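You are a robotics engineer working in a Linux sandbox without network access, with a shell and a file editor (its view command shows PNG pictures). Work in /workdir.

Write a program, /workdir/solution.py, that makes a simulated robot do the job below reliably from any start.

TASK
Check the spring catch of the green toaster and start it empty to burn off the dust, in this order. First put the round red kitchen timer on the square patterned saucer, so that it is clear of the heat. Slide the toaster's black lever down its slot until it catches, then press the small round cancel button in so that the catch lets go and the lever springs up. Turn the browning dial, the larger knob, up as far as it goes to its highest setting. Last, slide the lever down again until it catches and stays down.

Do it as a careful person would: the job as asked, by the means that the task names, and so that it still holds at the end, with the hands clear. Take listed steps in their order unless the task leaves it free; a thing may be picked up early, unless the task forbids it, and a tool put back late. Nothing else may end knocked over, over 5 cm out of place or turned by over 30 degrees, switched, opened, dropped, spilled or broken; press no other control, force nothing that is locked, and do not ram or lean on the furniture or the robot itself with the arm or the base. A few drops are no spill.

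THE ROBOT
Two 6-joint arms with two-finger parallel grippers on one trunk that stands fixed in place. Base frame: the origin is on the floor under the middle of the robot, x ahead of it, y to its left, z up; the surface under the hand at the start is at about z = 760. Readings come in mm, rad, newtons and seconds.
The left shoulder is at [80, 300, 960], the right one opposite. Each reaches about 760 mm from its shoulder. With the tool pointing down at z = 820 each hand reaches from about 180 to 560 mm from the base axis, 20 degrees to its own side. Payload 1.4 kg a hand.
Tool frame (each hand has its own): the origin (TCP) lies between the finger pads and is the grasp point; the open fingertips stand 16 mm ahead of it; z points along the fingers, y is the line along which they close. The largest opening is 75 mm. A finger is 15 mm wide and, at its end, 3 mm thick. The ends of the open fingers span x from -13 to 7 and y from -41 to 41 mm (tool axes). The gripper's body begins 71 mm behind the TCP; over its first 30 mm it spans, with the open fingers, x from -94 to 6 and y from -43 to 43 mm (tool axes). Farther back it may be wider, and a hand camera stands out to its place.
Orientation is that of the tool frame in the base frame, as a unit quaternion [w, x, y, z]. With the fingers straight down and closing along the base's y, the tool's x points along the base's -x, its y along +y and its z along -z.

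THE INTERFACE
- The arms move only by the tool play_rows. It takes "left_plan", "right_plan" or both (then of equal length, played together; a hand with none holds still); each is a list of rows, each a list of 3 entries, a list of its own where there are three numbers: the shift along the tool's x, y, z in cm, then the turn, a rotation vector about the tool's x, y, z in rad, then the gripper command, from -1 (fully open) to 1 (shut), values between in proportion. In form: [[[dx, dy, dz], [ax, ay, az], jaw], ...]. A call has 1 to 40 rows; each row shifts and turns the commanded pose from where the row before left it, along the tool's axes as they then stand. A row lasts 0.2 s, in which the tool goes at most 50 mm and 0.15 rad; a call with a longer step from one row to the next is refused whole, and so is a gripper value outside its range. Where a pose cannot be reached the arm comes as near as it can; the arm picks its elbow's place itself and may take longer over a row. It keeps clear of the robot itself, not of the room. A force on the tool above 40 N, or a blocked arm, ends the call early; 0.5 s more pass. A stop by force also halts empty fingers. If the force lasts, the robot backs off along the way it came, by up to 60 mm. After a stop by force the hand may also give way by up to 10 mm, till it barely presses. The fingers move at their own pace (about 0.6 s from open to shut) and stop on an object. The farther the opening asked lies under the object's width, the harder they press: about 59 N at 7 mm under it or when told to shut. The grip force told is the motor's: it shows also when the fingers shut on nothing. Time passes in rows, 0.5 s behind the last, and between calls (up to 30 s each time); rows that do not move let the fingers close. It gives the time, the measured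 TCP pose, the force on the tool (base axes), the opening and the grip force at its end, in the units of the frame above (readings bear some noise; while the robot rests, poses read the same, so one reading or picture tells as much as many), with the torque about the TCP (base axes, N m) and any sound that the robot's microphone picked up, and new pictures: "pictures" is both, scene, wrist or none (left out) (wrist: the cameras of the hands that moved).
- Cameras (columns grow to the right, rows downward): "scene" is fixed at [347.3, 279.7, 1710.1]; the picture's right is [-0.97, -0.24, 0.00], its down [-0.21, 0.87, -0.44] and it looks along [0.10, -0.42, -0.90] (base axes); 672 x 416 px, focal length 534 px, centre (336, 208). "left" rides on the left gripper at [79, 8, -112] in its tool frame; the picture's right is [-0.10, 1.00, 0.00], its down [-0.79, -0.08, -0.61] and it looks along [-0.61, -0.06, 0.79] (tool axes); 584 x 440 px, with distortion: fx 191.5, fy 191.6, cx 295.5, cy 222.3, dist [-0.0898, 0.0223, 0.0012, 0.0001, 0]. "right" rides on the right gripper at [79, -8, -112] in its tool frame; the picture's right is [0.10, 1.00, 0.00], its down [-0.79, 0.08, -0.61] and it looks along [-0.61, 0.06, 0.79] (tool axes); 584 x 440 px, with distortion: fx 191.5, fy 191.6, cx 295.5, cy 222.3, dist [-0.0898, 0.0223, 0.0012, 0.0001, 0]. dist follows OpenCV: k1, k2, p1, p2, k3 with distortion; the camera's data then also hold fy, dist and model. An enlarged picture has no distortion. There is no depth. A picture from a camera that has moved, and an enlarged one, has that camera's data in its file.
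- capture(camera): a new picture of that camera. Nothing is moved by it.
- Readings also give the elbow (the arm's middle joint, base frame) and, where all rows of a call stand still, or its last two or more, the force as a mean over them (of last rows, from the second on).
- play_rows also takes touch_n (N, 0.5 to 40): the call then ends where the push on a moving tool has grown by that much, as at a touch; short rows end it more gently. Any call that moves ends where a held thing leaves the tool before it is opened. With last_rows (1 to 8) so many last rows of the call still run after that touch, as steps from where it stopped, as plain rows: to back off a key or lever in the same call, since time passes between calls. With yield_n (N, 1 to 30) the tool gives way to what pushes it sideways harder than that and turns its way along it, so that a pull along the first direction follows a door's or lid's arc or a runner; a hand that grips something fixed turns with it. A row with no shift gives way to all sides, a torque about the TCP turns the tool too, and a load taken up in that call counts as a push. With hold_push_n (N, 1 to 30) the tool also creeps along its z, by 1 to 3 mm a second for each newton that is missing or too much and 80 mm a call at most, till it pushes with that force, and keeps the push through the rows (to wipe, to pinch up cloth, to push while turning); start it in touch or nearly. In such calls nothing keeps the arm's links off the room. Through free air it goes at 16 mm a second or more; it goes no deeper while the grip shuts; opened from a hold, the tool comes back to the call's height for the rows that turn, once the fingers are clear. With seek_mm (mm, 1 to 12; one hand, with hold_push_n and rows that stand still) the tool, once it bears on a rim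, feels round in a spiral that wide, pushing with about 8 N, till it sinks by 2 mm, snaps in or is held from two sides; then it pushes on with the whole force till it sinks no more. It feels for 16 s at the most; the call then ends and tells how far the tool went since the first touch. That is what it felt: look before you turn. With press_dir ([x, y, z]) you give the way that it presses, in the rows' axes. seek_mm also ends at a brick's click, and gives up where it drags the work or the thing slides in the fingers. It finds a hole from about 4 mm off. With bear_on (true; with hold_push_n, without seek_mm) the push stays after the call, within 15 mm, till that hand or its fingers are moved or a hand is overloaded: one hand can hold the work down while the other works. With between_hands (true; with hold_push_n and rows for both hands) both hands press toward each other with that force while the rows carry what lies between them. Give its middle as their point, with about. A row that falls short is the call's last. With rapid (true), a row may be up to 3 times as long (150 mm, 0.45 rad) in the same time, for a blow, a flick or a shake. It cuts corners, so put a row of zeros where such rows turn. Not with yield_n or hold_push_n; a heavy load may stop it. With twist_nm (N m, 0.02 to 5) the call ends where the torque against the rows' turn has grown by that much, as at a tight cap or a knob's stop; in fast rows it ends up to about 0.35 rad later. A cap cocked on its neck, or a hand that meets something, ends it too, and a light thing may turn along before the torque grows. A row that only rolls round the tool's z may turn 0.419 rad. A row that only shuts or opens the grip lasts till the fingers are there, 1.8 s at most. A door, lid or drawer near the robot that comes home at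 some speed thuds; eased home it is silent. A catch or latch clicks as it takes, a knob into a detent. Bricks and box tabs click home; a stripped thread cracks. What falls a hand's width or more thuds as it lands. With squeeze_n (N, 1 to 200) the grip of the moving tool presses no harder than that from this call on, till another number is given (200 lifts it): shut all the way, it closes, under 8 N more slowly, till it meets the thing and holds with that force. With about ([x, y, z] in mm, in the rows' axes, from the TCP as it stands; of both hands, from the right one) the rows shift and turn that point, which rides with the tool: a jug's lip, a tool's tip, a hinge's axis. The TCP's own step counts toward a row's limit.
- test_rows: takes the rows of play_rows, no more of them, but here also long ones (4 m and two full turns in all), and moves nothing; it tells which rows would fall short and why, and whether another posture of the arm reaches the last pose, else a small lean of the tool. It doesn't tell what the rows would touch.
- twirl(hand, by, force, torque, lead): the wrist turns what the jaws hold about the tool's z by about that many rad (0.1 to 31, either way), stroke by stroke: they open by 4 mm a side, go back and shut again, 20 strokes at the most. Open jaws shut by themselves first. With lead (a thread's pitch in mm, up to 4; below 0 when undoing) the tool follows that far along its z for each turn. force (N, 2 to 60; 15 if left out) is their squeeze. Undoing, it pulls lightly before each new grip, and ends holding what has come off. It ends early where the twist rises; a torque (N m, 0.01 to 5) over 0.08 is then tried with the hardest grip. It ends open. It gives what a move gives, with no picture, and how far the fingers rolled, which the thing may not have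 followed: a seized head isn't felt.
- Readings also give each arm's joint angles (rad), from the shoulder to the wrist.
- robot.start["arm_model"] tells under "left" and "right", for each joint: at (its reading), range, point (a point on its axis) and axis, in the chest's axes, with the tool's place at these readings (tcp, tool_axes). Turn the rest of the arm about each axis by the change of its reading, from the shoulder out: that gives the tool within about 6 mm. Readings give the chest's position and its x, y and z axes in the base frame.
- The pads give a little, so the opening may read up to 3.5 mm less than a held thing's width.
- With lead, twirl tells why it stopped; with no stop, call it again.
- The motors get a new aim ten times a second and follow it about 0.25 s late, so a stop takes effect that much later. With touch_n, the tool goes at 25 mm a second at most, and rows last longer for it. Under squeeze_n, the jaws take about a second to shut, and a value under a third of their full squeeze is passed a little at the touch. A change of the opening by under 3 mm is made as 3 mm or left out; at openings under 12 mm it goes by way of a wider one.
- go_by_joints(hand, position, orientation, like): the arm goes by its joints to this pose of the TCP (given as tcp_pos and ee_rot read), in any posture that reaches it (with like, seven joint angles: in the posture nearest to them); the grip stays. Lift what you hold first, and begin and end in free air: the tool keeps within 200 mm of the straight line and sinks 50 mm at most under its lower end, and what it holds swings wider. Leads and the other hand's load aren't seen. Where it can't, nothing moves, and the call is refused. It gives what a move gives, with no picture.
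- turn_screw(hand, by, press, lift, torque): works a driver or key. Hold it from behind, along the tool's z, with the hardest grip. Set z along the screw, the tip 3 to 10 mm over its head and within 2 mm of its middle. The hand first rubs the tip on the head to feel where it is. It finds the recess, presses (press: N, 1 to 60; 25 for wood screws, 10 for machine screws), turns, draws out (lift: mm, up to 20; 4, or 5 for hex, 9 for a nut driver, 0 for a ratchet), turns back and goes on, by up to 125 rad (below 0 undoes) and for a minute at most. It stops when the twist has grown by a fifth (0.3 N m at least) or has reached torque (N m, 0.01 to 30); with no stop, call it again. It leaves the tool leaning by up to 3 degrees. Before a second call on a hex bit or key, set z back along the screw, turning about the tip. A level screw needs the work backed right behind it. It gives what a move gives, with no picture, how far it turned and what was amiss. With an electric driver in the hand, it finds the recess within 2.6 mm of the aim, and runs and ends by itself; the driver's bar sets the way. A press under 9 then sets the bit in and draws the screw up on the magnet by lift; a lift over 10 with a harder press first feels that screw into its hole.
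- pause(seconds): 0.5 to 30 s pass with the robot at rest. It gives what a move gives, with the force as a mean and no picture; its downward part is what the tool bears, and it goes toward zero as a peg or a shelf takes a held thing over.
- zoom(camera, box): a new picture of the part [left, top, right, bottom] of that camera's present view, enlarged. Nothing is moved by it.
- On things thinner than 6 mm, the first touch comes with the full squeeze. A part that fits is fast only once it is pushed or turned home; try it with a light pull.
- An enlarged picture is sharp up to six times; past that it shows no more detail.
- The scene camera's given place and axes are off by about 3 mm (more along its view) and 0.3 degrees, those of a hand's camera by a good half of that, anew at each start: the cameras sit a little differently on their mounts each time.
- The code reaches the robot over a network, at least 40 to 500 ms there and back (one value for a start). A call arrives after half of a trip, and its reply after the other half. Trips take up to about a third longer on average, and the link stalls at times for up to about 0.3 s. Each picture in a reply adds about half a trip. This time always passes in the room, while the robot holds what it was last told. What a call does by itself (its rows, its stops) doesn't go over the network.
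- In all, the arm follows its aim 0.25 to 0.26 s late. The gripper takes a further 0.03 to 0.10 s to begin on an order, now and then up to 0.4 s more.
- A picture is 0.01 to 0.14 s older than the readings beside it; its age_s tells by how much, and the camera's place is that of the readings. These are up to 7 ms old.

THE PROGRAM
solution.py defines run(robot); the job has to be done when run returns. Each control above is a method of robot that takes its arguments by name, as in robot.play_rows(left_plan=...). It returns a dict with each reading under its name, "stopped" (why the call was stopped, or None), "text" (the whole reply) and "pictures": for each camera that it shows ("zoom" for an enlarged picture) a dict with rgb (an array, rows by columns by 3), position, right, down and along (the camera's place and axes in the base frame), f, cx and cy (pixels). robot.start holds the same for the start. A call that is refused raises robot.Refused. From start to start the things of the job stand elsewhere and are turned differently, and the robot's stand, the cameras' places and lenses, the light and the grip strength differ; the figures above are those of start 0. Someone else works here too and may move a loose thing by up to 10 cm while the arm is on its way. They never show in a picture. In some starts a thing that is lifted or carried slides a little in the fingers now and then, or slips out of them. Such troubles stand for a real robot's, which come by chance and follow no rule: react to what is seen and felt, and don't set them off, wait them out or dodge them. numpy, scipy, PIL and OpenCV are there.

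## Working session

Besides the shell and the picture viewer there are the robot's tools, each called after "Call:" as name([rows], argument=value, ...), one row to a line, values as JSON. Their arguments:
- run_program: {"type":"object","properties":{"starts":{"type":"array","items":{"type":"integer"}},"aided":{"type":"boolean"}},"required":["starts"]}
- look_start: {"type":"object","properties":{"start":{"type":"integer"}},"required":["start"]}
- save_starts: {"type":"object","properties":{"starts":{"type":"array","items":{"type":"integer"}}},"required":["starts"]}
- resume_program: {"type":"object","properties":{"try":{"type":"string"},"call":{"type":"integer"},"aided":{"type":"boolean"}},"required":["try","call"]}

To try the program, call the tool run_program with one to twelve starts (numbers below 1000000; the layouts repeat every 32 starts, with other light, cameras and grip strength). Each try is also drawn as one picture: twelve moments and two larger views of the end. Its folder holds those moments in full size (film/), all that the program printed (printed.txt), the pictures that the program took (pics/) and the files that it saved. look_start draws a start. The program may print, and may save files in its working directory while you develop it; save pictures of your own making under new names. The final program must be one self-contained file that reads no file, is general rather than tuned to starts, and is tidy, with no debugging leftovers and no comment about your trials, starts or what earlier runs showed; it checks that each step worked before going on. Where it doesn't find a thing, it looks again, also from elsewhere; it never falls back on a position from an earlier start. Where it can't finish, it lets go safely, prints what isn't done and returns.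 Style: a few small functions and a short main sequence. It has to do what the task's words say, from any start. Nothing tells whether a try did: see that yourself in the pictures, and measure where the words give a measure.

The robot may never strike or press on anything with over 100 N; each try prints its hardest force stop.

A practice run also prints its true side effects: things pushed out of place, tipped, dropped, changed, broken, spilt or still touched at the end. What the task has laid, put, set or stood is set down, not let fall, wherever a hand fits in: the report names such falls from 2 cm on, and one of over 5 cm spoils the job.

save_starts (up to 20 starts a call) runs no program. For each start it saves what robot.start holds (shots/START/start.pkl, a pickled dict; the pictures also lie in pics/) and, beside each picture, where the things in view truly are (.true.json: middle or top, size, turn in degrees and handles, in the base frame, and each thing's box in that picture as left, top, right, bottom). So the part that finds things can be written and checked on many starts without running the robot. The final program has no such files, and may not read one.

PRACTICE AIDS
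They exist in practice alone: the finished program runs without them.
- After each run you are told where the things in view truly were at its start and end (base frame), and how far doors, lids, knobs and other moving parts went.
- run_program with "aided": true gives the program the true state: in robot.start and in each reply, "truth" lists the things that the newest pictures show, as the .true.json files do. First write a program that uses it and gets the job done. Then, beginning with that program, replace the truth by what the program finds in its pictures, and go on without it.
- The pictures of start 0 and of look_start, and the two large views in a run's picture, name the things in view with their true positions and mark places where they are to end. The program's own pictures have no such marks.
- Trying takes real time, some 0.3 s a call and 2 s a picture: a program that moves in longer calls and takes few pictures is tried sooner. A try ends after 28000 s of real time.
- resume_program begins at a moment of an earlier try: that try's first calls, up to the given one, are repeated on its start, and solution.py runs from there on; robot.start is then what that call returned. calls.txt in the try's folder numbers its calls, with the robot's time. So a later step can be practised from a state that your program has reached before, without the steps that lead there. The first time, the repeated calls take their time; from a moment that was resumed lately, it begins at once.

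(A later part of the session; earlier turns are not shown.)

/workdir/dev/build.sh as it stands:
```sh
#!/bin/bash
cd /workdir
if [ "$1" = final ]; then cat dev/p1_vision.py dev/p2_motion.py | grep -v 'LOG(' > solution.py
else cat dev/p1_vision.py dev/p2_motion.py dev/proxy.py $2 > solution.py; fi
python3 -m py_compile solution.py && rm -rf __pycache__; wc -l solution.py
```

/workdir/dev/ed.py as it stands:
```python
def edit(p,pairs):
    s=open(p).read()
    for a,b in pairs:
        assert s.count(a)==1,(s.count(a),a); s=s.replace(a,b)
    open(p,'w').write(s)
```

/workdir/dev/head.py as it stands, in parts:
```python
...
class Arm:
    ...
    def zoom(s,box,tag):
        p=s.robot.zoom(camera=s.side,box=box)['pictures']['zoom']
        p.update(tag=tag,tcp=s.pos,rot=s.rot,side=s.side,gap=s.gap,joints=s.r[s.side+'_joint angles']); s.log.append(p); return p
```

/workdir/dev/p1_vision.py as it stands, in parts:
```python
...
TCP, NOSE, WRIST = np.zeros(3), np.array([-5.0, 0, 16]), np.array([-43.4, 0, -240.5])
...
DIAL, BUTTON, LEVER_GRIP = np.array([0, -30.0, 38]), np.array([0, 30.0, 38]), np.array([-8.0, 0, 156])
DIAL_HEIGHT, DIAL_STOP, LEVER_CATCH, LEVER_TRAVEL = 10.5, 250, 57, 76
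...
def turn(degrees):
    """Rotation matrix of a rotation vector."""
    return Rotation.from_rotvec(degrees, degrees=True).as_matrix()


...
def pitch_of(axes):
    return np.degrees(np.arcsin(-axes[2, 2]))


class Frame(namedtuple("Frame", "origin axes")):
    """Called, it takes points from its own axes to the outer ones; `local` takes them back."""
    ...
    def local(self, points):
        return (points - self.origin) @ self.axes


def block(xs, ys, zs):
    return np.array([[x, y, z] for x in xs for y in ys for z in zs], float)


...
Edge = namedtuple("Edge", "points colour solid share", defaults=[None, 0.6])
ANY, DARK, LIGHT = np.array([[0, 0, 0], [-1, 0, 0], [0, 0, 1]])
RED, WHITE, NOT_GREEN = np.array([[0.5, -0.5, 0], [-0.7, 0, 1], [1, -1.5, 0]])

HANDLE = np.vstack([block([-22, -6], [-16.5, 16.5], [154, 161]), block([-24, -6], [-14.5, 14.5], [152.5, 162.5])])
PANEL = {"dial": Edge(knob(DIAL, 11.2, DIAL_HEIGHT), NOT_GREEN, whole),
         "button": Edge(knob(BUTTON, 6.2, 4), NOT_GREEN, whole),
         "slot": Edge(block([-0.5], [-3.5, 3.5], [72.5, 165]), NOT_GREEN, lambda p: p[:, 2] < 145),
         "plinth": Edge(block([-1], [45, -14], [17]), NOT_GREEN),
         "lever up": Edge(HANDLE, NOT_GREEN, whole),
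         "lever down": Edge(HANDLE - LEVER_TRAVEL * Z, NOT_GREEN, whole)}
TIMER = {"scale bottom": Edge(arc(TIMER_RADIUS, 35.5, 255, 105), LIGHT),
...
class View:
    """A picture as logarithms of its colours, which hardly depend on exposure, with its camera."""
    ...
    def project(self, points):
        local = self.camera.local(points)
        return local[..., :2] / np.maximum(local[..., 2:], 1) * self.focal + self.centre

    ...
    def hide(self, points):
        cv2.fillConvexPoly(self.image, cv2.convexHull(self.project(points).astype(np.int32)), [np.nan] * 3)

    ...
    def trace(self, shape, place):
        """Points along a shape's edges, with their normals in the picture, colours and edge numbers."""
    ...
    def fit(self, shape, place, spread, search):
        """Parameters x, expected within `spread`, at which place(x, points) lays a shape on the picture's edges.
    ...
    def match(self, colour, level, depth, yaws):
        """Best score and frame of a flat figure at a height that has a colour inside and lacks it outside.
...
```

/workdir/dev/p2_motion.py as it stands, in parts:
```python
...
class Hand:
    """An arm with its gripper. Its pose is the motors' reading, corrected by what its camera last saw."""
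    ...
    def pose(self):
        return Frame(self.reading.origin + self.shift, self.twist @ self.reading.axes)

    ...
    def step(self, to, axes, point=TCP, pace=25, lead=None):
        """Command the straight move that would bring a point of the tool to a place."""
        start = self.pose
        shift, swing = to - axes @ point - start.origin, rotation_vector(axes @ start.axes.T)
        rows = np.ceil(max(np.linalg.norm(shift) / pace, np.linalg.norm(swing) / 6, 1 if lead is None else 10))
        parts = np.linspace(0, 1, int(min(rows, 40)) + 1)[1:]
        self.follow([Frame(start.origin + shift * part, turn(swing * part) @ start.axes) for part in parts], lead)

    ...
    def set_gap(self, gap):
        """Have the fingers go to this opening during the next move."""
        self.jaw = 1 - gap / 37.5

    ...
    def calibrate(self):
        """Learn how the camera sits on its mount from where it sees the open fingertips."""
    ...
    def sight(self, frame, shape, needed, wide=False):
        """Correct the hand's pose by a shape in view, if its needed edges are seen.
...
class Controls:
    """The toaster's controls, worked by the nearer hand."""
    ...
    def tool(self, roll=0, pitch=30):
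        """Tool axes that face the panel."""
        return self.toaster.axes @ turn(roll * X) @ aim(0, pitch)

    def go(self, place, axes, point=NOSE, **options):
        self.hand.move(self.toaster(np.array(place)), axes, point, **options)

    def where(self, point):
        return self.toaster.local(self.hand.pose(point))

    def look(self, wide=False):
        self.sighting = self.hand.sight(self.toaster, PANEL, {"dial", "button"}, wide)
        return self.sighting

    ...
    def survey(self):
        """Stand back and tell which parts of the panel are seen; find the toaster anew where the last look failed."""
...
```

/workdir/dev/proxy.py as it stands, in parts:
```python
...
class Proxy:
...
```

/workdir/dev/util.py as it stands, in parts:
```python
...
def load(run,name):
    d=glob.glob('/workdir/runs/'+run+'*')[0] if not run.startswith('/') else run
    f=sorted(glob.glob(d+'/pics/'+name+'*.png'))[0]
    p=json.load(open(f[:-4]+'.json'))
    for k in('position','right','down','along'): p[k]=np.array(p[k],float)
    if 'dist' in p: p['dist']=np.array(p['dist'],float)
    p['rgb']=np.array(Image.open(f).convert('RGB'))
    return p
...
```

```bash
cd /workdir; cat > solution.py <<'E'
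from PIL import Image
def run(robot):
    for n,(c,b) in enumerate([("right",[165,50,425,300]),("right",[60,100,520,440]),("scene",[200,20,500,200])]):
        r=robot.zoom(camera=c,box=b)
        Image.fromarray(r["pictures"]["zoom"]["rgb"]).save(f"j{n}.png")
E
```

```text
(no output)
```

Call:
resume_program(try="025_start132", call=68)

```text
start 132: the program ran to its end; ended at 70 s after 3 calls; force stops 0; side effects: toaster is still touched; toaster lever is still touched; picture: runs/026_start132/film.png
truly, at the start (base frame, mm): kitchen timer middle [593.0, -130.0, 967.0], turned 91.0 degrees; square patterned saucer middle [503.0, 48.0, 768.0], turned 174.0 degrees; toaster lever middle [661.0, -130.0, 886.0], slid to -0.0 (shut 0.0, open 76.0); toaster cancel button middle [555.0, -100.0, 798.0], slid to -0.0 (shut 0.0, open 2.0); toaster browning dial middle [552.0, -160.0, 798.0], turned to 100.0 degrees (shut 0.0, open 250.0); red napkin middle [470.0, 300.0, 760.0], its own corners [[580.0, 190.0, 760.0], [580.0, 410.0, 760.0], [360.0, 410.0, 760.0], [360.0, 190.0, 760.0]], 100% lying open; dial middle [592.0, -131.0, 997.0], turned to 0.0 degrees (shut 0.0, open 355.0); green napkin middle [471.0, -601.0, 762.0], its own corners [[524.0, -655.0, 760.0], [525.0, -654.0, 761.0], [524.0, -653.0, 761.0], [521.0, -655.0, 762.0]], 26% lying open; toaster middle [692.0, -130.0, 855.0], turned -90.0 degrees; pot of thyme middle [770.0, 290.0, 896.0], turned 77.0 degrees; water jug middle [708.0, -573.0, 840.0], turned -70.0 degrees
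truly, at the end (base frame, mm): kitchen timer middle [502.0, 43.0, 781.0], turned 102.0 degrees; square patterned saucer middle [503.0, 48.0, 768.0], turned 174.0 degrees; toaster lever middle [661.0, -130.0, 826.0], slid to 60.2 (shut 0.0, open 76.0); toaster cancel button middle [555.0, -100.0, 798.0], slid to -0.0 (shut 0.0, open 2.0); toaster browning dial middle [551.0, -160.0, 798.0], turned to 100.0 degrees (shut 0.0, open 250.0); red napkin middle [470.0, 300.0, 760.0], its own corners [[580.0, 190.0, 760.0], [580.0, 410.0, 760.0], [360.0, 410.0, 760.0], [360.0, 190.0, 760.0]], 100% lying open; toaster middle [692.0, -130.0, 855.0], turned -90.0 degrees; dial middle [502.0, 43.0, 812.0], turned to 0.1 degrees (shut 0.0, open 355.0); pot of thyme middle [770.0, 290.0, 896.0], turned 77.0 degrees; bread roll middle [890.0, -285.0, 788.0]; tumbler middle [840.0, 130.0, 806.0], turned -38.0 degrees; earthenware plate middle [890.0, -330.0, 770.0], turned 149.0 degrees; bread roll middle [890.0, -370.0, 788.0]
truly, parts that move: toaster lever slides from 0 (shut) to 76 (open) mm: -0 at the start, -0 to 60.2 on the way, 60.2 at the end; toaster cancel button slides from 0 (shut) to 2 (open) mm: -0 at the start, -0 to -0 on the way, -0 at the end; toaster browning dial turns from 0 (shut) to 250 (open) degrees: 100 at the start, 100 to 100 on the way, 100 at the end; dial turns from 0 (shut) to 355 (open) degrees: 0 at the start, 0 to 0.1 on the way, 0.1 at the end
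```

```bash
cd /workdir; ls runs/026_start132; python3 -c "
from PIL import Image
ims=[Image.open(f'runs/026_start132/j{n}.png') for n in range(3)]
print([i.size for i in ims])
W=sum(i.size[0] for i in ims);H=max(i.size[1] for i in ims)
o=Image.new('RGB',(W,H));x=0
for i in ims:o.paste(i,(x,0));x+=i.size[0]
o.save('/tmp/o.png')"
```

```text
calls.txt
film
film.png
j0.png
j1.png
j2.png
pics
printed.txt
solution.py
[(584, 443), (584, 443), (672, 416)]
```

View /tmp/o.png

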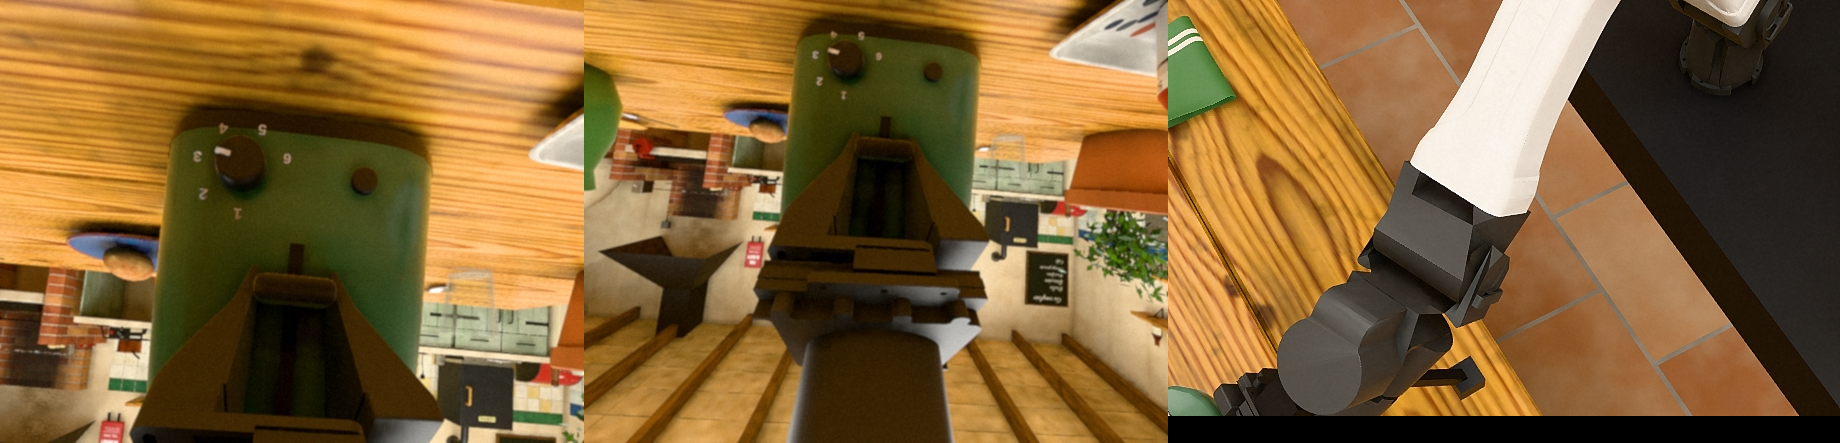

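```bash
cd /workdir; cat > dev/e8.py <<'E'

def run(robot):
    from PIL import Image
    robot = Proxy(robot)
    h = Hand(robot, "right")
    h.shift=np.array([-12.,0,0])
    T = Frame(np.array([557.,-130,760]), np.eye(3))
    for w in (True, False):
        s = h.sight(T, {k:PANEL[k] for k in ("dial","button","plinth")}, {"dial","button"}, w)
        print(s and s.seen, T.local(h.pose(NOSE)), pitch_of(h.pose.axes), pitch_of(h.reading.axes))
    r=robot.zoom(camera="scene",box=[380,130,560,260])
    Image.fromarray(r["pictures"]["zoom"]["rgb"]).save("j0.png")
    r=robot.zoom(camera="left",box=[0,0,584,440])
    Image.fromarray(r["pictures"]["zoom"]["rgb"]).save("j1.png")
E
dev/build.sh dev dev/e8.py
```

```text
667 solution.py
```

Call:
resume_program(try="025_start132", call=68)

```text
start 132: the program ran to its end; ended at 71 s after 4 calls; force stops 0; side effects: toaster is still touched; toaster lever is still touched; picture: runs/027_start132/film.png
truly, at the start (base frame, mm): kitchen timer middle [593.0, -130.0, 967.0], turned 91.0 degrees; square patterned saucer middle [503.0, 48.0, 768.0], turned 174.0 degrees; toaster lever middle [661.0, -130.0, 886.0], slid to -0.0 (shut 0.0, open 76.0); toaster cancel button middle [555.0, -100.0, 798.0], slid to -0.0 (shut 0.0, open 2.0); toaster browning dial middle [552.0, -160.0, 798.0], turned to 100.0 degrees (shut 0.0, open 250.0); red napkin middle [470.0, 300.0, 760.0], its own corners [[580.0, 190.0, 760.0], [580.0, 410.0, 760.0], [360.0, 410.0, 760.0], [360.0, 190.0, 760.0]], 100% lying open; dial middle [592.0, -131.0, 997.0], turned to 0.0 degrees (shut 0.0, open 355.0); green napkin middle [471.0, -601.0, 762.0], its own corners [[524.0, -655.0, 760.0], [525.0, -654.0, 761.0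], [524.0, -653.0, 761.0], [521.0, -655.0, 762.0]], 26% lying open; toaster middle [692.0, -130.0, 855.0], turned -90.0 degrees; pot of thyme middle [770.0, 290.0, 896.0], turned 77.0 degrees; water jug middle [708.0, -573.0, 840.0], turned -70.0 degrees
truly, at the end (base frame, mm): kitchen timer middle [502.0, 43.0, 781.0], turned 102.0 degrees; square patterned saucer middle [503.0, 48.0, 768.0], turned 174.0 degrees; toaster lever middle [661.0, -130.0, 826.0], slid to 60.2 (shut 0.0, open 76.0); toaster cancel button middle [555.0, -100.0, 798.0], slid to -0.0 (shut 0.0, open 2.0); toaster browning dial middle [551.0, -160.0, 798.0], turned to 100.0 degrees (shut 0.0, open 250.0); red napkin middle [470.0, 300.0, 760.0], its own corners [[580.0, 190.0, 760.0], [580.0, 410.0, 760.0], [360.0, 410.0, 760.0], [360.0, 190.0, 760.0]], 100% lying open; toaster middle [692.0, -130.0, 855.0], turned -90.0 degrees; dial middle [502.0, 43.0, 812.0], turned to 0.1 degrees (shut 0.0, open 355.0); pot of thyme middle [770.0, 290.0, 896.0], turned 77.0 degrees; bread roll middle [890.0, -285.0, 788.0]; tumbler middle [840.0, 130.0, 806.0], turned -38.0 degrees; earthenware plate middle [890.0, -330.0, 770.0], turned 149.0 degrees; bread roll middle [890.0, -370.0, 788.0]
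truly, parts that move: toaster lever slides from 0 (shut) to 76 (open) mm: -0 at the start, -0 to 60.2 on the way, 60.2 at the end; toaster cancel button slides from 0 (shut) to 2 (open) mm: -0 at the start, -0 to -0 on the way, -0 at the end; toaster browning dial turns from 0 (shut) to 250 (open) degrees: 100 at the start, 100 to 100 on the way, 100 at the end; dial turns from 0 (shut) to 355 (open) degrees: 0 at the start, 0 to 0.1 on the way, 0.1 at the end
{'plinth', 'button', 'dial'} [ 2.4 -0.4 92.1] 41.22771274277417 44.12032911437759
{'plinth', 'button', 'dial'} [ 2.2 -0.3 92.2] 41.23782342352622 44.12032911437759
```

```bash
cd /workdir; cat > /tmp/f.py <<'E'
import sys,json,numpy as np,cv2
from PIL import Image
src=open('dev/p1_vision.py').read()
def LOG(*a): pass
exec(src)
np.set_printoptions(precision=1,suppress=True)
T=Frame(np.array([557.,-130,760]),np.eye(3))
outs=[]
for n in sys.argv[2:]:
    j=json.load(open(f'runs/{sys.argv[1]}/pics/{n}_zoom.json'))
    rgb=np.array(Image.open(f'runs/{sys.argv[1]}/pics/{n}_zoom.png').convert('RGB'))
    v=View(dict(j,rgb=rgb))
    for keys in (list(PANEL),['dial','button','plinth'],['dial','button','lever up']):
        c=v.camera; o=c.origin+136*c.axes[:,2]
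        sh={k:PANEL[k] for k in keys}
        place=lambda x,p:(T(p)-o-x[:3])@turn(x[3:])+o
        x,seen=v.fit(sh,place,np.array([15,15,15,4,4,2]),120)
        print(n,keys,x,seen)
        if len(keys)==6:
            im=cv2.resize(np.clip(rgb*1.6,0,255).astype(np.uint8),None,fx=1.5,fy=1.5)
            pts=v.project(place(x,v.trace(sh,lambda p:place(x,p))[0]))
            for p in pts: cv2.circle(im,tuple(((p+.5)*1.5).astype(int)),1,(255,0,255),-1)
            outs.append(im)
Image.fromarray(np.hstack(outs)).save('/tmp/o.png')
E
python3 /tmp/f.py 025_start132 044 095; cat runs/025_start132/pics/044_zoom.json
```

```text
044 ['dial', 'button', 'slot', 'plinth', 'lever up', 'lever down'] [-17.1  -0.5   4.8   2.   -4.2   1.3] {'lever up', 'button', 'plinth', 'dial', 'slot'}
044 ['dial', 'button', 'plinth'] [-4.5  3.4  3.5  0.9 -1.1 -0.5] {'dial', 'button', 'plinth'}
044 ['dial', 'button', 'lever up'] [-16.1   1.5   3.3   1.6  -4.6   0.1] {'lever up', 'dial', 'button'}
095 ['dial', 'button', 'slot', 'plinth', 'lever up', 'lever down'] [-3.6  1.4  1.4  1.5 -1.5  0.3] {'lever up', 'button', 'plinth', 'dial', 'slot'}
095 ['dial', 'button', 'plinth'] [-4.8  4.2  3.2  0.7 -1.3 -0.7] {'dial', 'button', 'plinth'}
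095 ['dial', 'button', 'lever up'] [-2.7  1.7  1.4  1.5 -1.2 -0.2] {'lever up', 'dial', 'button'}
{"position": [382.7, -138.0, 943.0], "right": [-0.0676, 0.9926, -0.1003], "down": [0.1176, 0.1078, 0.9872], "along": [0.9908, 0.055, -0.124], "f": 313.1, "cx": 292.9, "cy": 309.1, "age_s": 0.029}
```

View /tmp/o.png

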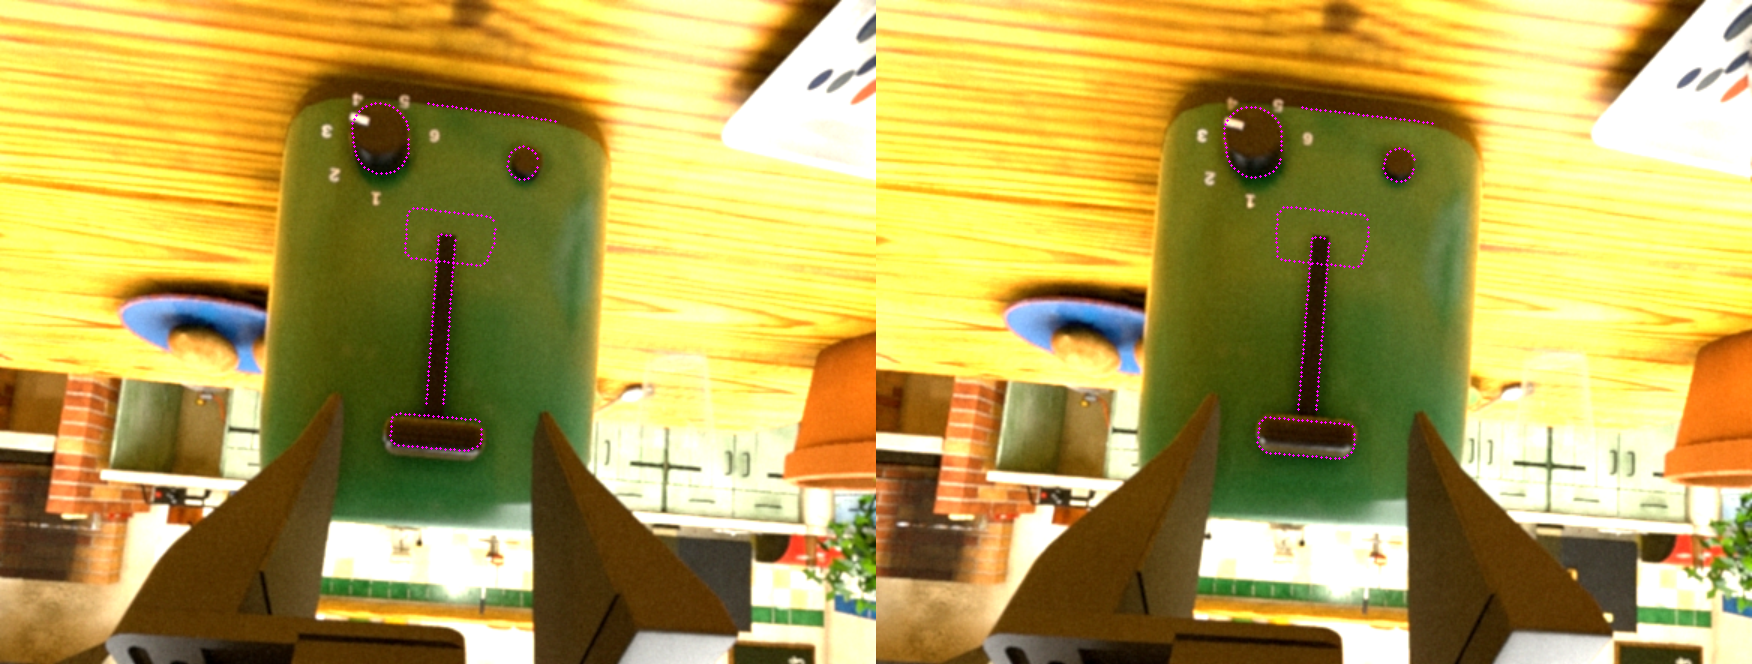

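```bash
cd /workdir; nproc; ls runs | awk -F_ '{print $1}' | uniq -c | tr '\n' ' '; cat > dev/panelset.py <<'E'
import glob,re,json,pickle,os,numpy as np
from PIL import Image
out=[]
for d in sorted(glob.glob('runs/0*')):
    if not os.path.exists(d+'/log.txt') or int(d[5:8])<12: continue
    L=open(d+'/log.txt').read().replace('np.float64','').split('\n')
    pics=sorted(glob.glob(d+'/pics/*_zoom.png'))
    zl=[i for i,l in enumerate(L) if re.match(r'\d+ zoom',l)]
    if len(pics)!=len(zl): print('skip',d,len(pics),len(zl)); continue
    m=re.search(r'T=\[([^\]]*)\]','\n'.join(L))
    if not m: print('noT',d); continue
    T=[float(x) for x in m[1].split(',')]
    for p,i in zip(pics,zl):
        if "'lever up'" in L[i+1] and L[i+2].strip().startswith('total'):
            lev=[float(x) for l in L[:i+1] for x in re.findall(r'lev=(-?[\d.]+)',l)]
            out.append(dict(run=d,pic=p,T=T,down=bool(lev and lev[-1]>60),sight=L[i+1],total=L[i+2]))
pickle.dump(out,open('/tmp/panel.pkl','wb')); print(len(out),len({o['run'] for o in out}))
E
python3 dev/panelset.py
```

```text
2
      1 003       1 004       8 005       1 006       1 007       2 008       2 009       1 010       2 011       1 012      10 013      12 014       1 018       3 019       2 020       6 021       3 022       6 023       4 024      12 025       1 026       1 027 noT runs/012_start11
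noT runs/027_start132
288 18
```

```bash
cd /workdir; cat > dev/panelset.py <<'E'
import glob,re,json,pickle,os,numpy as np
out=[]
for d in sorted(glob.glob('runs/0*')):
    if not os.path.exists(d+'/log.txt') or int(d[5:8])<5: continue
    L=open(d+'/log.txt').read().replace('np.float64','').split('\n')
    pics=sorted(glob.glob(d+'/pics/*_zoom.png'))
    zl=[i for i,l in enumerate(L) if re.match(r'\d+ zoom',l)]
    if len(pics)!=len(zl): print('skip',d,len(pics),len(zl)); continue
    m=re.search(r'T=\[([^\]]*)\]','\n'.join(L))
    if not m: continue
    T=[float(x) for x in m[1].split(',')]
    for p,i in zip(pics,zl):
        if "'dial'" in L[i+1] and 'sight' in L[i+1]:
            lev=[float(x) for l in L[:i+1] for x in re.findall(r'lev=(-?[\d.]+)',l)]
            gap=[float(x) for l in L[:i+1] if re.match(r'\d+ t[\d.]+ r ',l) for x in re.findall(r'gap (-?[\d.]+)',l)]
            out.append(dict(run=d,pic=p,T=T,down=bool(lev and lev[-1]>60),gap=gap[-1] if gap else 75))
pickle.dump(out,open('/tmp/panel.pkl','wb')); print(len(out),len({o['run'] for o in out}))
E
python3 dev/panelset.py; grep -m2 -A2 'zoom right' runs/013_start*/log.txt | head -12 | cut -c1-200
```

```text
952 54
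runs/013_start33/log.txt:2 zoom right 
runs/013_start33/log.txt-    mount right [-0.2 -3.3  1.7] {-1: np.float64(1.0), 1: np.float64(1.0)}
runs/013_start33/log.txt-3 capture scene 
--
runs/013_start33/log.txt:37 zoom right 
runs/013_start33/log.txt-    sight [ -4.5 -12.4 -10.6  -3.   -1.    0.8] {'dial': 93, 'button': 100, 'slot': 100, 'plinth': 100, 'lever up': 93, 'lever down': 5} total [ -4.5 -12.4 -10.6] [-3.  -1.   
runs/013_start33/log.txt-38 t52.2 r 3 [ 536.9 -122.6  909.7] F [-6.6 -2.3 -1.2] gap 74.9 e108  
--
runs/013_start34/log.txt:2 zoom right 
runs/013_start34/log.txt-    mount right [ 1.6 -0.4  1.3] {-1: np.float64(1.0), 1: np.float64(1.0)}
runs/013_start34/log.txt-3 capture scene 
--
```

```bash
cd /workdir; cat > dev/paneltest.py <<'E'
import sys,json,pickle,numpy as np,cv2
from PIL import Image
from multiprocessing import Pool
def LOG(*a): pass
exec(open('dev/p1_vision.py').read())
cv2.setNumThreads(1)
np.set_printoptions(precision=1,suppress=True,linewidth=200)
C=Rotation.from_matrix(np.array([[.1,1,0],[-.79,.08,-.61],[-.61,.06,.79]]).T).as_matrix()
def load(o):
    j=json.load(open(o['pic'][:-3]+'json')); rgb=np.array(Image.open(o['pic']).convert('RGB'))
    v=View(dict(j,rgb=rgb)); R=v.camera.axes@C.T; pose=Frame(v.camera.origin-R@[79,-8,-112],R)
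    half=o['gap']/2
    finger = np.vstack([block([7, -9], [half - 2, half + 5], [19]), block([9, -94], [half - 2, half + 30], [-60])])
    for side in (-1, 1): v.hide(pose(finger * [1, side, 1]))
    return rgb,v,pose,Frame(np.array([o['T'][0]-135,o['T'][1],760.]),np.eye(3))
def shape(col,levcol=None):
    return {k:e._replace(colour=np.array(levcol if levcol and 'lever' in k else col)) for k,e in PANEL.items()}
def fit(v,pose,T,sh,wide=True,x0=np.zeros(6)):
    place=lambda x,p:(T(p)-pose.origin-(x+x0)[:3])@turn((x+x0)[3:])+pose.origin
    x,seen=v.fit(sh,place,np.array([15,15,15,4,4,2]),120 if wide else 10)
    return x+x0,seen,lambda p:place(x,p)
VARS={'old':shape([1,-1.5,0]),'chroma':shape([.75,-1.5,.75]),'mid':shape([.8,-1.5,.45]),'lev':shape([1,-1.5,0],[.75,-1.5,.6])}
def one(o):
    rgb,v,pose,T=load(o)
    return {k:fit(v,pose,T,sh)[:2] for k,sh in VARS.items()}
if __name__=='__main__':
    D=pickle.load(open('/tmp/panel.pkl','rb'))
    with Pool(2) as p: R=p.map(one,D,8)
    pickle.dump(R,open('/tmp/panelres.pkl','wb'))
E
time OMP_NUM_THREADS=1 timeout 570 python3 dev/paneltest.py
```

```text
real	9m30.011s
user	0m0.277s
sys	0m0.031s
```

```bash
cd /workdir; pkill -f paneltest; cat > /tmp/t.py <<'E'
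import sys,time; sys.path.insert(0,'dev')
from paneltest import *
D=pickle.load(open('/tmp/panel.pkl','rb'))
t=time.time(); print(one(D[0])); print(time.time()-t)
E
OMP_NUM_THREADS=1 timeout 100 python3 /tmp/t.py
```

```text
{'old': (array([-10.3,  -8.3, -19.4,  -0.7,  -0.1,   1.7]), {'lever up', 'dial', 'button', 'plinth', 'slot'}), 'chroma': (array([ -8.7,  -5. , -28.8,  -0.9,  -3.1,   0.6]), {'dial', 'slot', 'lever up'}), 'mid': (array([ -6.8,  -9.9, -23.5,  -0.7,  -1. ,   2.4]), {'lever up', 'dial', 'button', 'plinth', 'slot'}), 'lev': (array([ -7.3,  -8.5, -23.8,  -0.8,  -1.1,   1.9]), {'lever up', 'dial', 'button', 'plinth', 'slot'})}
2.6711840629577637
```

```bash
cd /workdir; python3 - <<'E'
s=open('dev/paneltest.py').read()
s=s.replace("""    return {k:fit(v,pose,T,sh)[:2] for k,sh in VARS.items()}""","""    x0=X0.get(o['pic'])
    if x0 is None: x0=fit(v,pose,T,VARS['old'])[0]
    return dict({k:fit(v,pose,T,sh,False,x0)[:2] for k,sh in VARS.items()},x0=x0)""")
s=s.replace("def one(o):","import os\nX0=pickle.load(open('/tmp/x0.pkl','rb')) if os.path.exists('/tmp/x0.pkl') else {}\ndef one(o):")
s=s.replace("    pickle.dump(R,","    pickle.dump({o['pic']:r['x0'] for o,r in zip(D,R)},open('/tmp/x0.pkl','wb'))\n    pickle.dump(R,")
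s=s.replace("120 if wide else 10","90 if wide else 6")
open('dev/paneltest.py','w').write(s)
E
OMP_NUM_THREADS=1 timeout 100 python3 /tmp/t.py; time OMP_NUM_THREADS=1 OPENBLAS_NUM_THREADS=1 python3 dev/paneltest.py
```

```text
{'old': (array([-11.8,  -9.9, -21.3,  -0.6,  -0.8,   2.3]), {'slot', 'plinth', 'button', 'lever up', 'dial'}), 'chroma': (array([ -9.6,  -7.8, -30.2,  -0.7,  -3.6,   1.6]), {'slot', 'dial', 'lever up'}), 'mid': (array([ -8.6, -12.5, -25.9,  -0.6,  -1.9,   3.4]), {'slot', 'plinth', 'button', 'lever up', 'dial'}), 'lev': (array([ -8.7, -11. , -25.5,  -0.7,  -1.8,   2.8]), {'slot', 'plinth', 'button', 'lever up', 'dial'}), 'x0': array([-10.3,  -8.3, -19.4,  -0.7,  -0.1,   1.7])}
0.532536506652832
real	5m58.646s
user	11m1.204s
sys	0m40.477s
```

```bash
cd /workdir; cat > dev/panelan.py <<'E'
import pickle,numpy as np,collections
np.set_printoptions(precision=1,suppress=True,linewidth=200)
D=pickle.load(open('/tmp/panel.pkl','rb')); R=pickle.load(open('/tmp/panelres.pkl','rb'))
K=[k for k in R[0] if k!='x0']
runs=collections.defaultdict(list)
for i,o in enumerate(D): runs[o['run']].append(i)
for k in K:
    ok=np.mean([{'dial','button'}<=r[k][1] for r in R])
    lev=np.mean([('lever down' if o['down'] else 'lever up') in r[k][1] for o,r in zip(D,R) if o['gap']>70])
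    dev=[];idx=[]
    for run,I in runs.items():
        X=np.array([R[i][k][0] for i in I]); m=np.median(X,0)
        for i,x in zip(I,X):
            if 55<D[i]['gap']<65: dev.append(x-m); idx.append(i)
    dev=np.array(dev)
    print(k,'ok %.3f lev %.3f'%(ok,lev),'n',len(dev),'mean',dev.mean(0),'sd',dev.std(0),'worst',np.sort(abs(dev[:,0]-dev[:,0].mean()))[-6:])
d=[(np.round(R[i][K[-1]][0][:3]-R[i]['old'][0][:3],1),D[i]['pic'],D[i]['gap']) for i in range(len(D)) if 55<D[i]['gap']<65]
for x in sorted(d,key=lambda x:-abs(x[0][0]))[:12]: print(*x)
E
python3 dev/panelan.py
```

```text
old ok 0.997 lev 0.997 n 147 mean [1.1 1.3 0.4 0.1 1.1 0.3] sd [3.5 1.2 1.1 0.3 1.1 0.5] worst [ 9.3  9.9 10.2 11.2 11.4 13.2]
chroma ok 0.937 lev 0.995 n 147 mean [-0.4  2.3  1.   0.1  2.  -1.1] sd [2.2 1.2 1.1 0.3 1.3 1. ] worst [ 3.5  8.1  8.3  9.8 10.9 12.6]
mid ok 0.997 lev 0.997 n 147 mean [ 0.4  2.1  1.   0.   1.9 -0.5] sd [1.4 1.2 1.  0.3 0.9 0.5] worst [3.  3.  3.2 3.2 3.6 4.8]
lev ok 0.997 lev 0.997 n 147 mean [3.4 1.7 1.2 0.1 2.3 0.2] sd [2.8 1.1 1.1 0.2 0.6 0.4] worst [4.4 4.6 4.6 5.  5.  9. ]
[18.2  2.1 -1.9] runs/014_start44/pics/044_zoom.png 62.0
[18.1  2.5 -2.4] runs/025_start132/pics/044_zoom.png 61.9
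[15.7  2.6  1.9] runs/025_start135/pics/160_zoom.png 61.9
[15.2  2.  -1.6] runs/013_start34/pics/041_zoom.png 61.9
[15.2  1.8 -1.7] runs/021_start63/pics/052_zoom.png 62.1
[14.5  2.3  0.3] runs/014_start55/pics/177_zoom.png 61.9
[14.1  2.1 -1.2] runs/023_start65/pics/182_zoom.png 61.9
[13.9  1.7 -1.8] runs/023_start73/pics/058_zoom.png 62.0
[13.1  2.5 -1.6] runs/023_start60/pics/168_zoom.png 61.6
[12.8  1.6 -1.4] runs/021_start63/pics/174_zoom.png 62.1
[12.4  1.3 -0.8] runs/014_start42/pics/055_zoom.png 61.9
[12.   1.3  0.1] runs/023_start72/pics/171_zoom.png 61.9
```

```bash
cd /workdir; python3 - <<'E'
import re
s=open('dev/paneltest.py').read()
s=re.sub(r"VARS=.*\n","VARS={'old':shape([1,-1.5,0]),'m35':shape([.85,-1.5,.35]),'m55':shape([.75,-1.5,.55]),'levmid':shape([1,-1.5,0],[.8,-1.5,.45]),'mid':shape([.8,-1.5,.45])}\n",s)
open('dev/paneltest.py','w').write(s)
E
cat > dev/panelan.py <<'E'
import pickle,numpy as np,collections
np.set_printoptions(precision=1,suppress=True,linewidth=200)
D=pickle.load(open('/tmp/panel.pkl','rb')); R=pickle.load(open('/tmp/panelres.pkl','rb'))
K=[k for k in R[0] if k!='x0']
runs=collections.defaultdict(list)
for i,o in enumerate(D): runs[o['run']].append(i)
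for k in K:
    ok=np.mean([{'dial','button'}<=r[k][1] for r in R])
    lev=np.mean([('lever down' if o['down'] else 'lever up') in r[k][1] for o,r in zip(D,R) if o['gap']>70])
    print(k,'ok %.3f lev %.3f'%(ok,lev))
    for lo,hi in((70,80),(55,65),(30,50),(-5,5)):
        dev=[];df=[]
        for run,I in runs.items():
            X=np.array([R[i][k][0] for i in I]); m=np.median(X,0)
            for i,x in zip(I,X):
                if lo<D[i]['gap']<hi: dev.append(x-m); df.append(x-R[i]['old'][0])
        dev=np.array(dev)
        print('   gap',hi-5,'n',len(dev),'mean',dev.mean(0),'sd',dev.std(0),'worst',np.sort(abs(dev[:,0]-dev[:,0].mean()))[-4:],'vs old',np.median(df,0))
for k in K: print(k,[(o['pic'][5:],r[k][1]) for o,r in zip(D,R) if not {'dial','button'}<=r[k][1]][:5])
E
time OMP_NUM_THREADS=1 OPENBLAS_NUM_THREADS=1 python3 dev/paneltest.py; python3 dev/panelan.py
```

```text
old ok 0.997 lev 0.997
   gap 75 n 373 mean [-4.  -0.7 -2.   0.  -0.9  0.5] sd [3.2 2.  2.9 0.3 1.1 0.5] worst [ 8.8  9.2  9.7 10.5] vs old [0. 0. 0. 0. 0. 0.]
   gap 60 n 147 mean [1.1 1.3 0.4 0.1 1.1 0.3] sd [3.5 1.2 1.1 0.3 1.1 0.5] worst [10.2 11.2 11.4 13.2] vs old [0. 0. 0. 0. 0. 0.]
   gap 45 n 318 mean [ 0.6  0.5  0.8 -0.   0.4 -1.7] sd [1.2 1.8 1.6 0.4 1.5 0.7] worst [3.5 3.5 3.5 3.9] vs old [0. 0. 0. 0. 0. 0.]
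   gap 0 n 114 mean [ 3.2 -1.   0.4 -0.4  0.1 -0.2] sd [2.6 2.2 2.4 0.3 1.4 0.6] worst [4.4 4.4 5.3 5.6] vs old [0. 0. 0. 0. 0. 0.]
m35 ok 0.997 lev 0.997
   gap 75 n 373 mean [-5.3 -1.  -3.3  0.  -1.2  0.4] sd [3.5 2.3 3.6 0.3 1.3 0.7] worst [ 8.6  9.9 13.3 13.4] vs old [ 2.4 -0.4 -1.4 -0.  -0.   0.4]
   gap 60 n 147 mean [ 0.9  2.   1.2  0.   2.2 -0.3] sd [1.3 1.2 1.2 0.3 1.3 0.4] worst [2.9 3.3 4.  4.2] vs old [ 2.1  0.2  0.6 -0.   0.8 -0.1]
   gap 45 n 318 mean [1.6 0.  1.5 0.1 0.7 0.1] sd [1.9 1.3 1.9 0.4 1.8 1.1] worst [5.  5.3 5.5 6.4] vs old [ 4.3 -0.6  0.1  0.   0.3  2.3]
   gap 0 n 114 mean [ 1.9 -0.5  0.1 -0.4 -0.3 -1. ] sd [2.3 2.2 2.2 0.3 1.5 0.9] worst [4.6 4.8 6.  6.4] vs old [ 1.5  0.2 -0.6 -0.  -0.5 -0.4]
m55 ok 0.997 lev 0.997
   gap 75 n 373 mean [-7.  -0.9 -4.4  0.  -2.1  0. ] sd [4.2 2.5 4.4 0.3 1.7 1. ] worst [12.3 12.4 14.  14.9] vs old [ 2.5 -0.5 -2.2 -0.  -0.4  0.4]
   gap 60 n 147 mean [-0.1  2.2  0.9  0.1  1.7 -0.7] sd [2.  1.2 1.  0.3 1.1 0.7] worst [6.9 7.2 7.3 7.6] vs old [ 3.2  0.3  0.7  0.   1.2 -0.2]
   gap 45 n 318 mean [ 3.3 -0.1  1.9  0.   1.6  1.1] sd [2.1 1.3 2.2 0.5 2.3 1. ] worst [4.5 4.5 5.2 5.8] vs old [ 8.5 -0.8  0.9  0.   1.9  4.3]
   gap 0 n 114 mean [ 1.3 -0.3  0.  -0.4 -0.5 -1.3] sd [2.3 2.1 2.  0.3 1.2 1. ] worst [4.9 5.  6.2 7.9] vs old [ 2.4  0.4 -0.5  0.  -0.2 -0.6]
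levmid ok 0.997 lev 0.997
   gap 75 n 373 mean [-3.  -1.1 -3.4  0.  -1.1  1. ] sd [3.5 2.3 3.7 0.3 1.4 0.6] worst [ 9.2  9.5  9.9 10.3] vs old [ 2.1 -0.1 -1.4 -0.  -0.   0.2]
   gap 60 n 147 mean [3.1 1.7 1.1 0.1 2.1 0.3] sd [2.4 1.2 1.1 0.2 0.6 0.4] worst [4.5 4.7 5.3 6.5] vs old [ 2.3  0.3  0.8 -0.   1.  -0.2]
   gap 45 n 318 mean [-0.1  0.5  1.3  0.   0.5 -1.4] sd [1.1 1.8 1.6 0.4 1.4 0.7] worst [3.5 3.5 4.  4. ] vs old [0. 0. 0. 0. 0. 0.]
   gap 0 n 114 mean [ 3.1 -0.6 -0.1 -0.5 -0.6 -0.9] sd [2.3 2.  2.2 0.3 1.4 0.7] worst [4.5 4.5 4.7 4.7] vs old [ 1.4  0.7 -0.6 -0.1 -0.4 -1. ]
mid ok 0.997 lev 0.997
   gap 75 n 373 mean [-6.2 -1.  -3.9  0.  -1.7  0.3] sd [3.8 2.5 4.  0.3 1.5 0.9] worst [10.5 12.6 13.1 15.1] vs old [ 2.7 -0.5 -1.6 -0.  -0.2  0.5]
   gap 60 n 147 mean [ 0.4  2.1  1.   0.   1.9 -0.5] sd [1.4 1.2 1.  0.3 0.9 0.5] worst [3.2 3.2 3.6 4.8] vs old [ 2.9  0.2  0.7 -0.   1.1 -0.1]
   gap 45 n 318 mean [2.6 0.  1.8 0.1 1.3 0.7] sd [2.1 1.3 2.  0.4 2.  1.1] worst [5.  5.1 6.2 6.7] vs old [ 6.9 -0.7  0.6  0.1  1.4  3.5]
   gap 0 n 114 mean [ 1.4 -0.3 -0.1 -0.4 -0.7 -1.2] sd [2.2 2.1 2.1 0.3 1.5 0.9] worst [4.5 5.  6.6 7.3] vs old [ 1.8  0.3 -0.6  0.  -0.3 -0.4]
old [('008_start7/pics/088_zoom.png', {'dial', 'lever down', 'slot', 'plinth'}), ('008_start7/pics/101_zoom.png', {'dial', 'lever down', 'slot', 'plinth'}), ('008_start7/pics/115_zoom.png', {'dial', 'lever down', 'slot', 'plinth'})]
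m35 [('008_start7/pics/088_zoom.png', {'dial', 'lever down', 'slot', 'plinth'}), ('008_start7/pics/101_zoom.png', {'dial', 'lever down', 'slot', 'plinth'}), ('008_start7/pics/115_zoom.png', {'dial', 'lever down', 'slot', 'plinth'})]
m55 [('008_start7/pics/088_zoom.png', {'dial', 'lever down', 'slot', 'plinth'}), ('008_start7/pics/101_zoom.png', {'dial', 'lever down', 'slot', 'plinth'}), ('008_start7/pics/115_zoom.png', {'dial', 'lever down', 'slot', 'plinth'})]
levmid [('008_start7/pics/088_zoom.png', {'dial', 'lever down', 'slot', 'plinth'}), ('008_start7/pics/101_zoom.png', {'dial', 'lever down', 'slot', 'plinth'}), ('008_start7/pics/115_zoom.png', {'dial', 'lever down', 'slot', 'plinth'})]
mid [('008_start7/pics/088_zoom.png', {'dial', 'lever down', 'slot', 'plinth'}), ('008_start7/pics/101_zoom.png', {'dial', 'lever down', 'slot', 'plinth'}), ('008_start7/pics/115_zoom.png', {'dial', 'lever down', 'slot', 'plinth'})]
real	1m24.666s
user	2m45.240s
sys	0m1.710s
```

```bash
cd /workdir; python3 - <<'E'
import sys; sys.path.insert(0,'dev')
from ed import edit
edit('dev/p1_vision.py',[
("RED, WHITE, NOT_GREEN = np.array([[0.5, -0.5, 0], [-0.7, 0, 1], [1, -1.5, 0]])\n",
 "RED, WHITE, NOT_GREEN, GLOSSY = np.array([[0.5, -0.5, 0], [-0.7, 0, 1], [1, -1.5, 0], [0.8, -1.5, 0.45]])\n"),
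('Edge(HANDLE, NOT_GREEN, whole)','Edge(HANDLE, GLOSSY, whole)'),
('Edge(HANDLE - LEVER_TRAVEL * Z, NOT_GREEN, whole)','Edge(HANDLE - LEVER_TRAVEL * Z, GLOSSY, whole)')])
E
cat > dev/e9.py <<'E'

def run(robot):
    robot = Proxy(robot)
    hands = [Hand(robot, "right"), Hand(robot, "left")]
    c = Controls(hands)
    hands[0].calibrate()
    c.survey()
    hand, axes = c.hand, c.tool(pitch=40)
    hand.set_gap(62)
    c.go(LEVER_GRIP - 30 * X, axes, within=4)
    c.look()
    axes = c.tool(pitch=33)
    c.go(LEVER_GRIP - 6*X, axes, within=2.5, pace=8)
    slack=hand.lead; out=[]
    for _ in range(16):
        tip = c.where(NOSE)
        hand.step(c.toaster(tip + (LEVER_GRIP - tip) * [0, 0.6, 0.6] + 2.5 * X), axes, NOSE)
        out.append(f"{c.where(NOSE)[0]:.1f}/{hand.lead[0]-slack[0]:.0f}")
        if hand.lead[0]-slack[0]>9: break
    print(*out)
    hand.step(c.toaster(LEVER_GRIP - 45 * X), axes, NOSE, lead=slack)
E
dev/build.sh dev dev/e9.py
```

```text
674 solution.py
```

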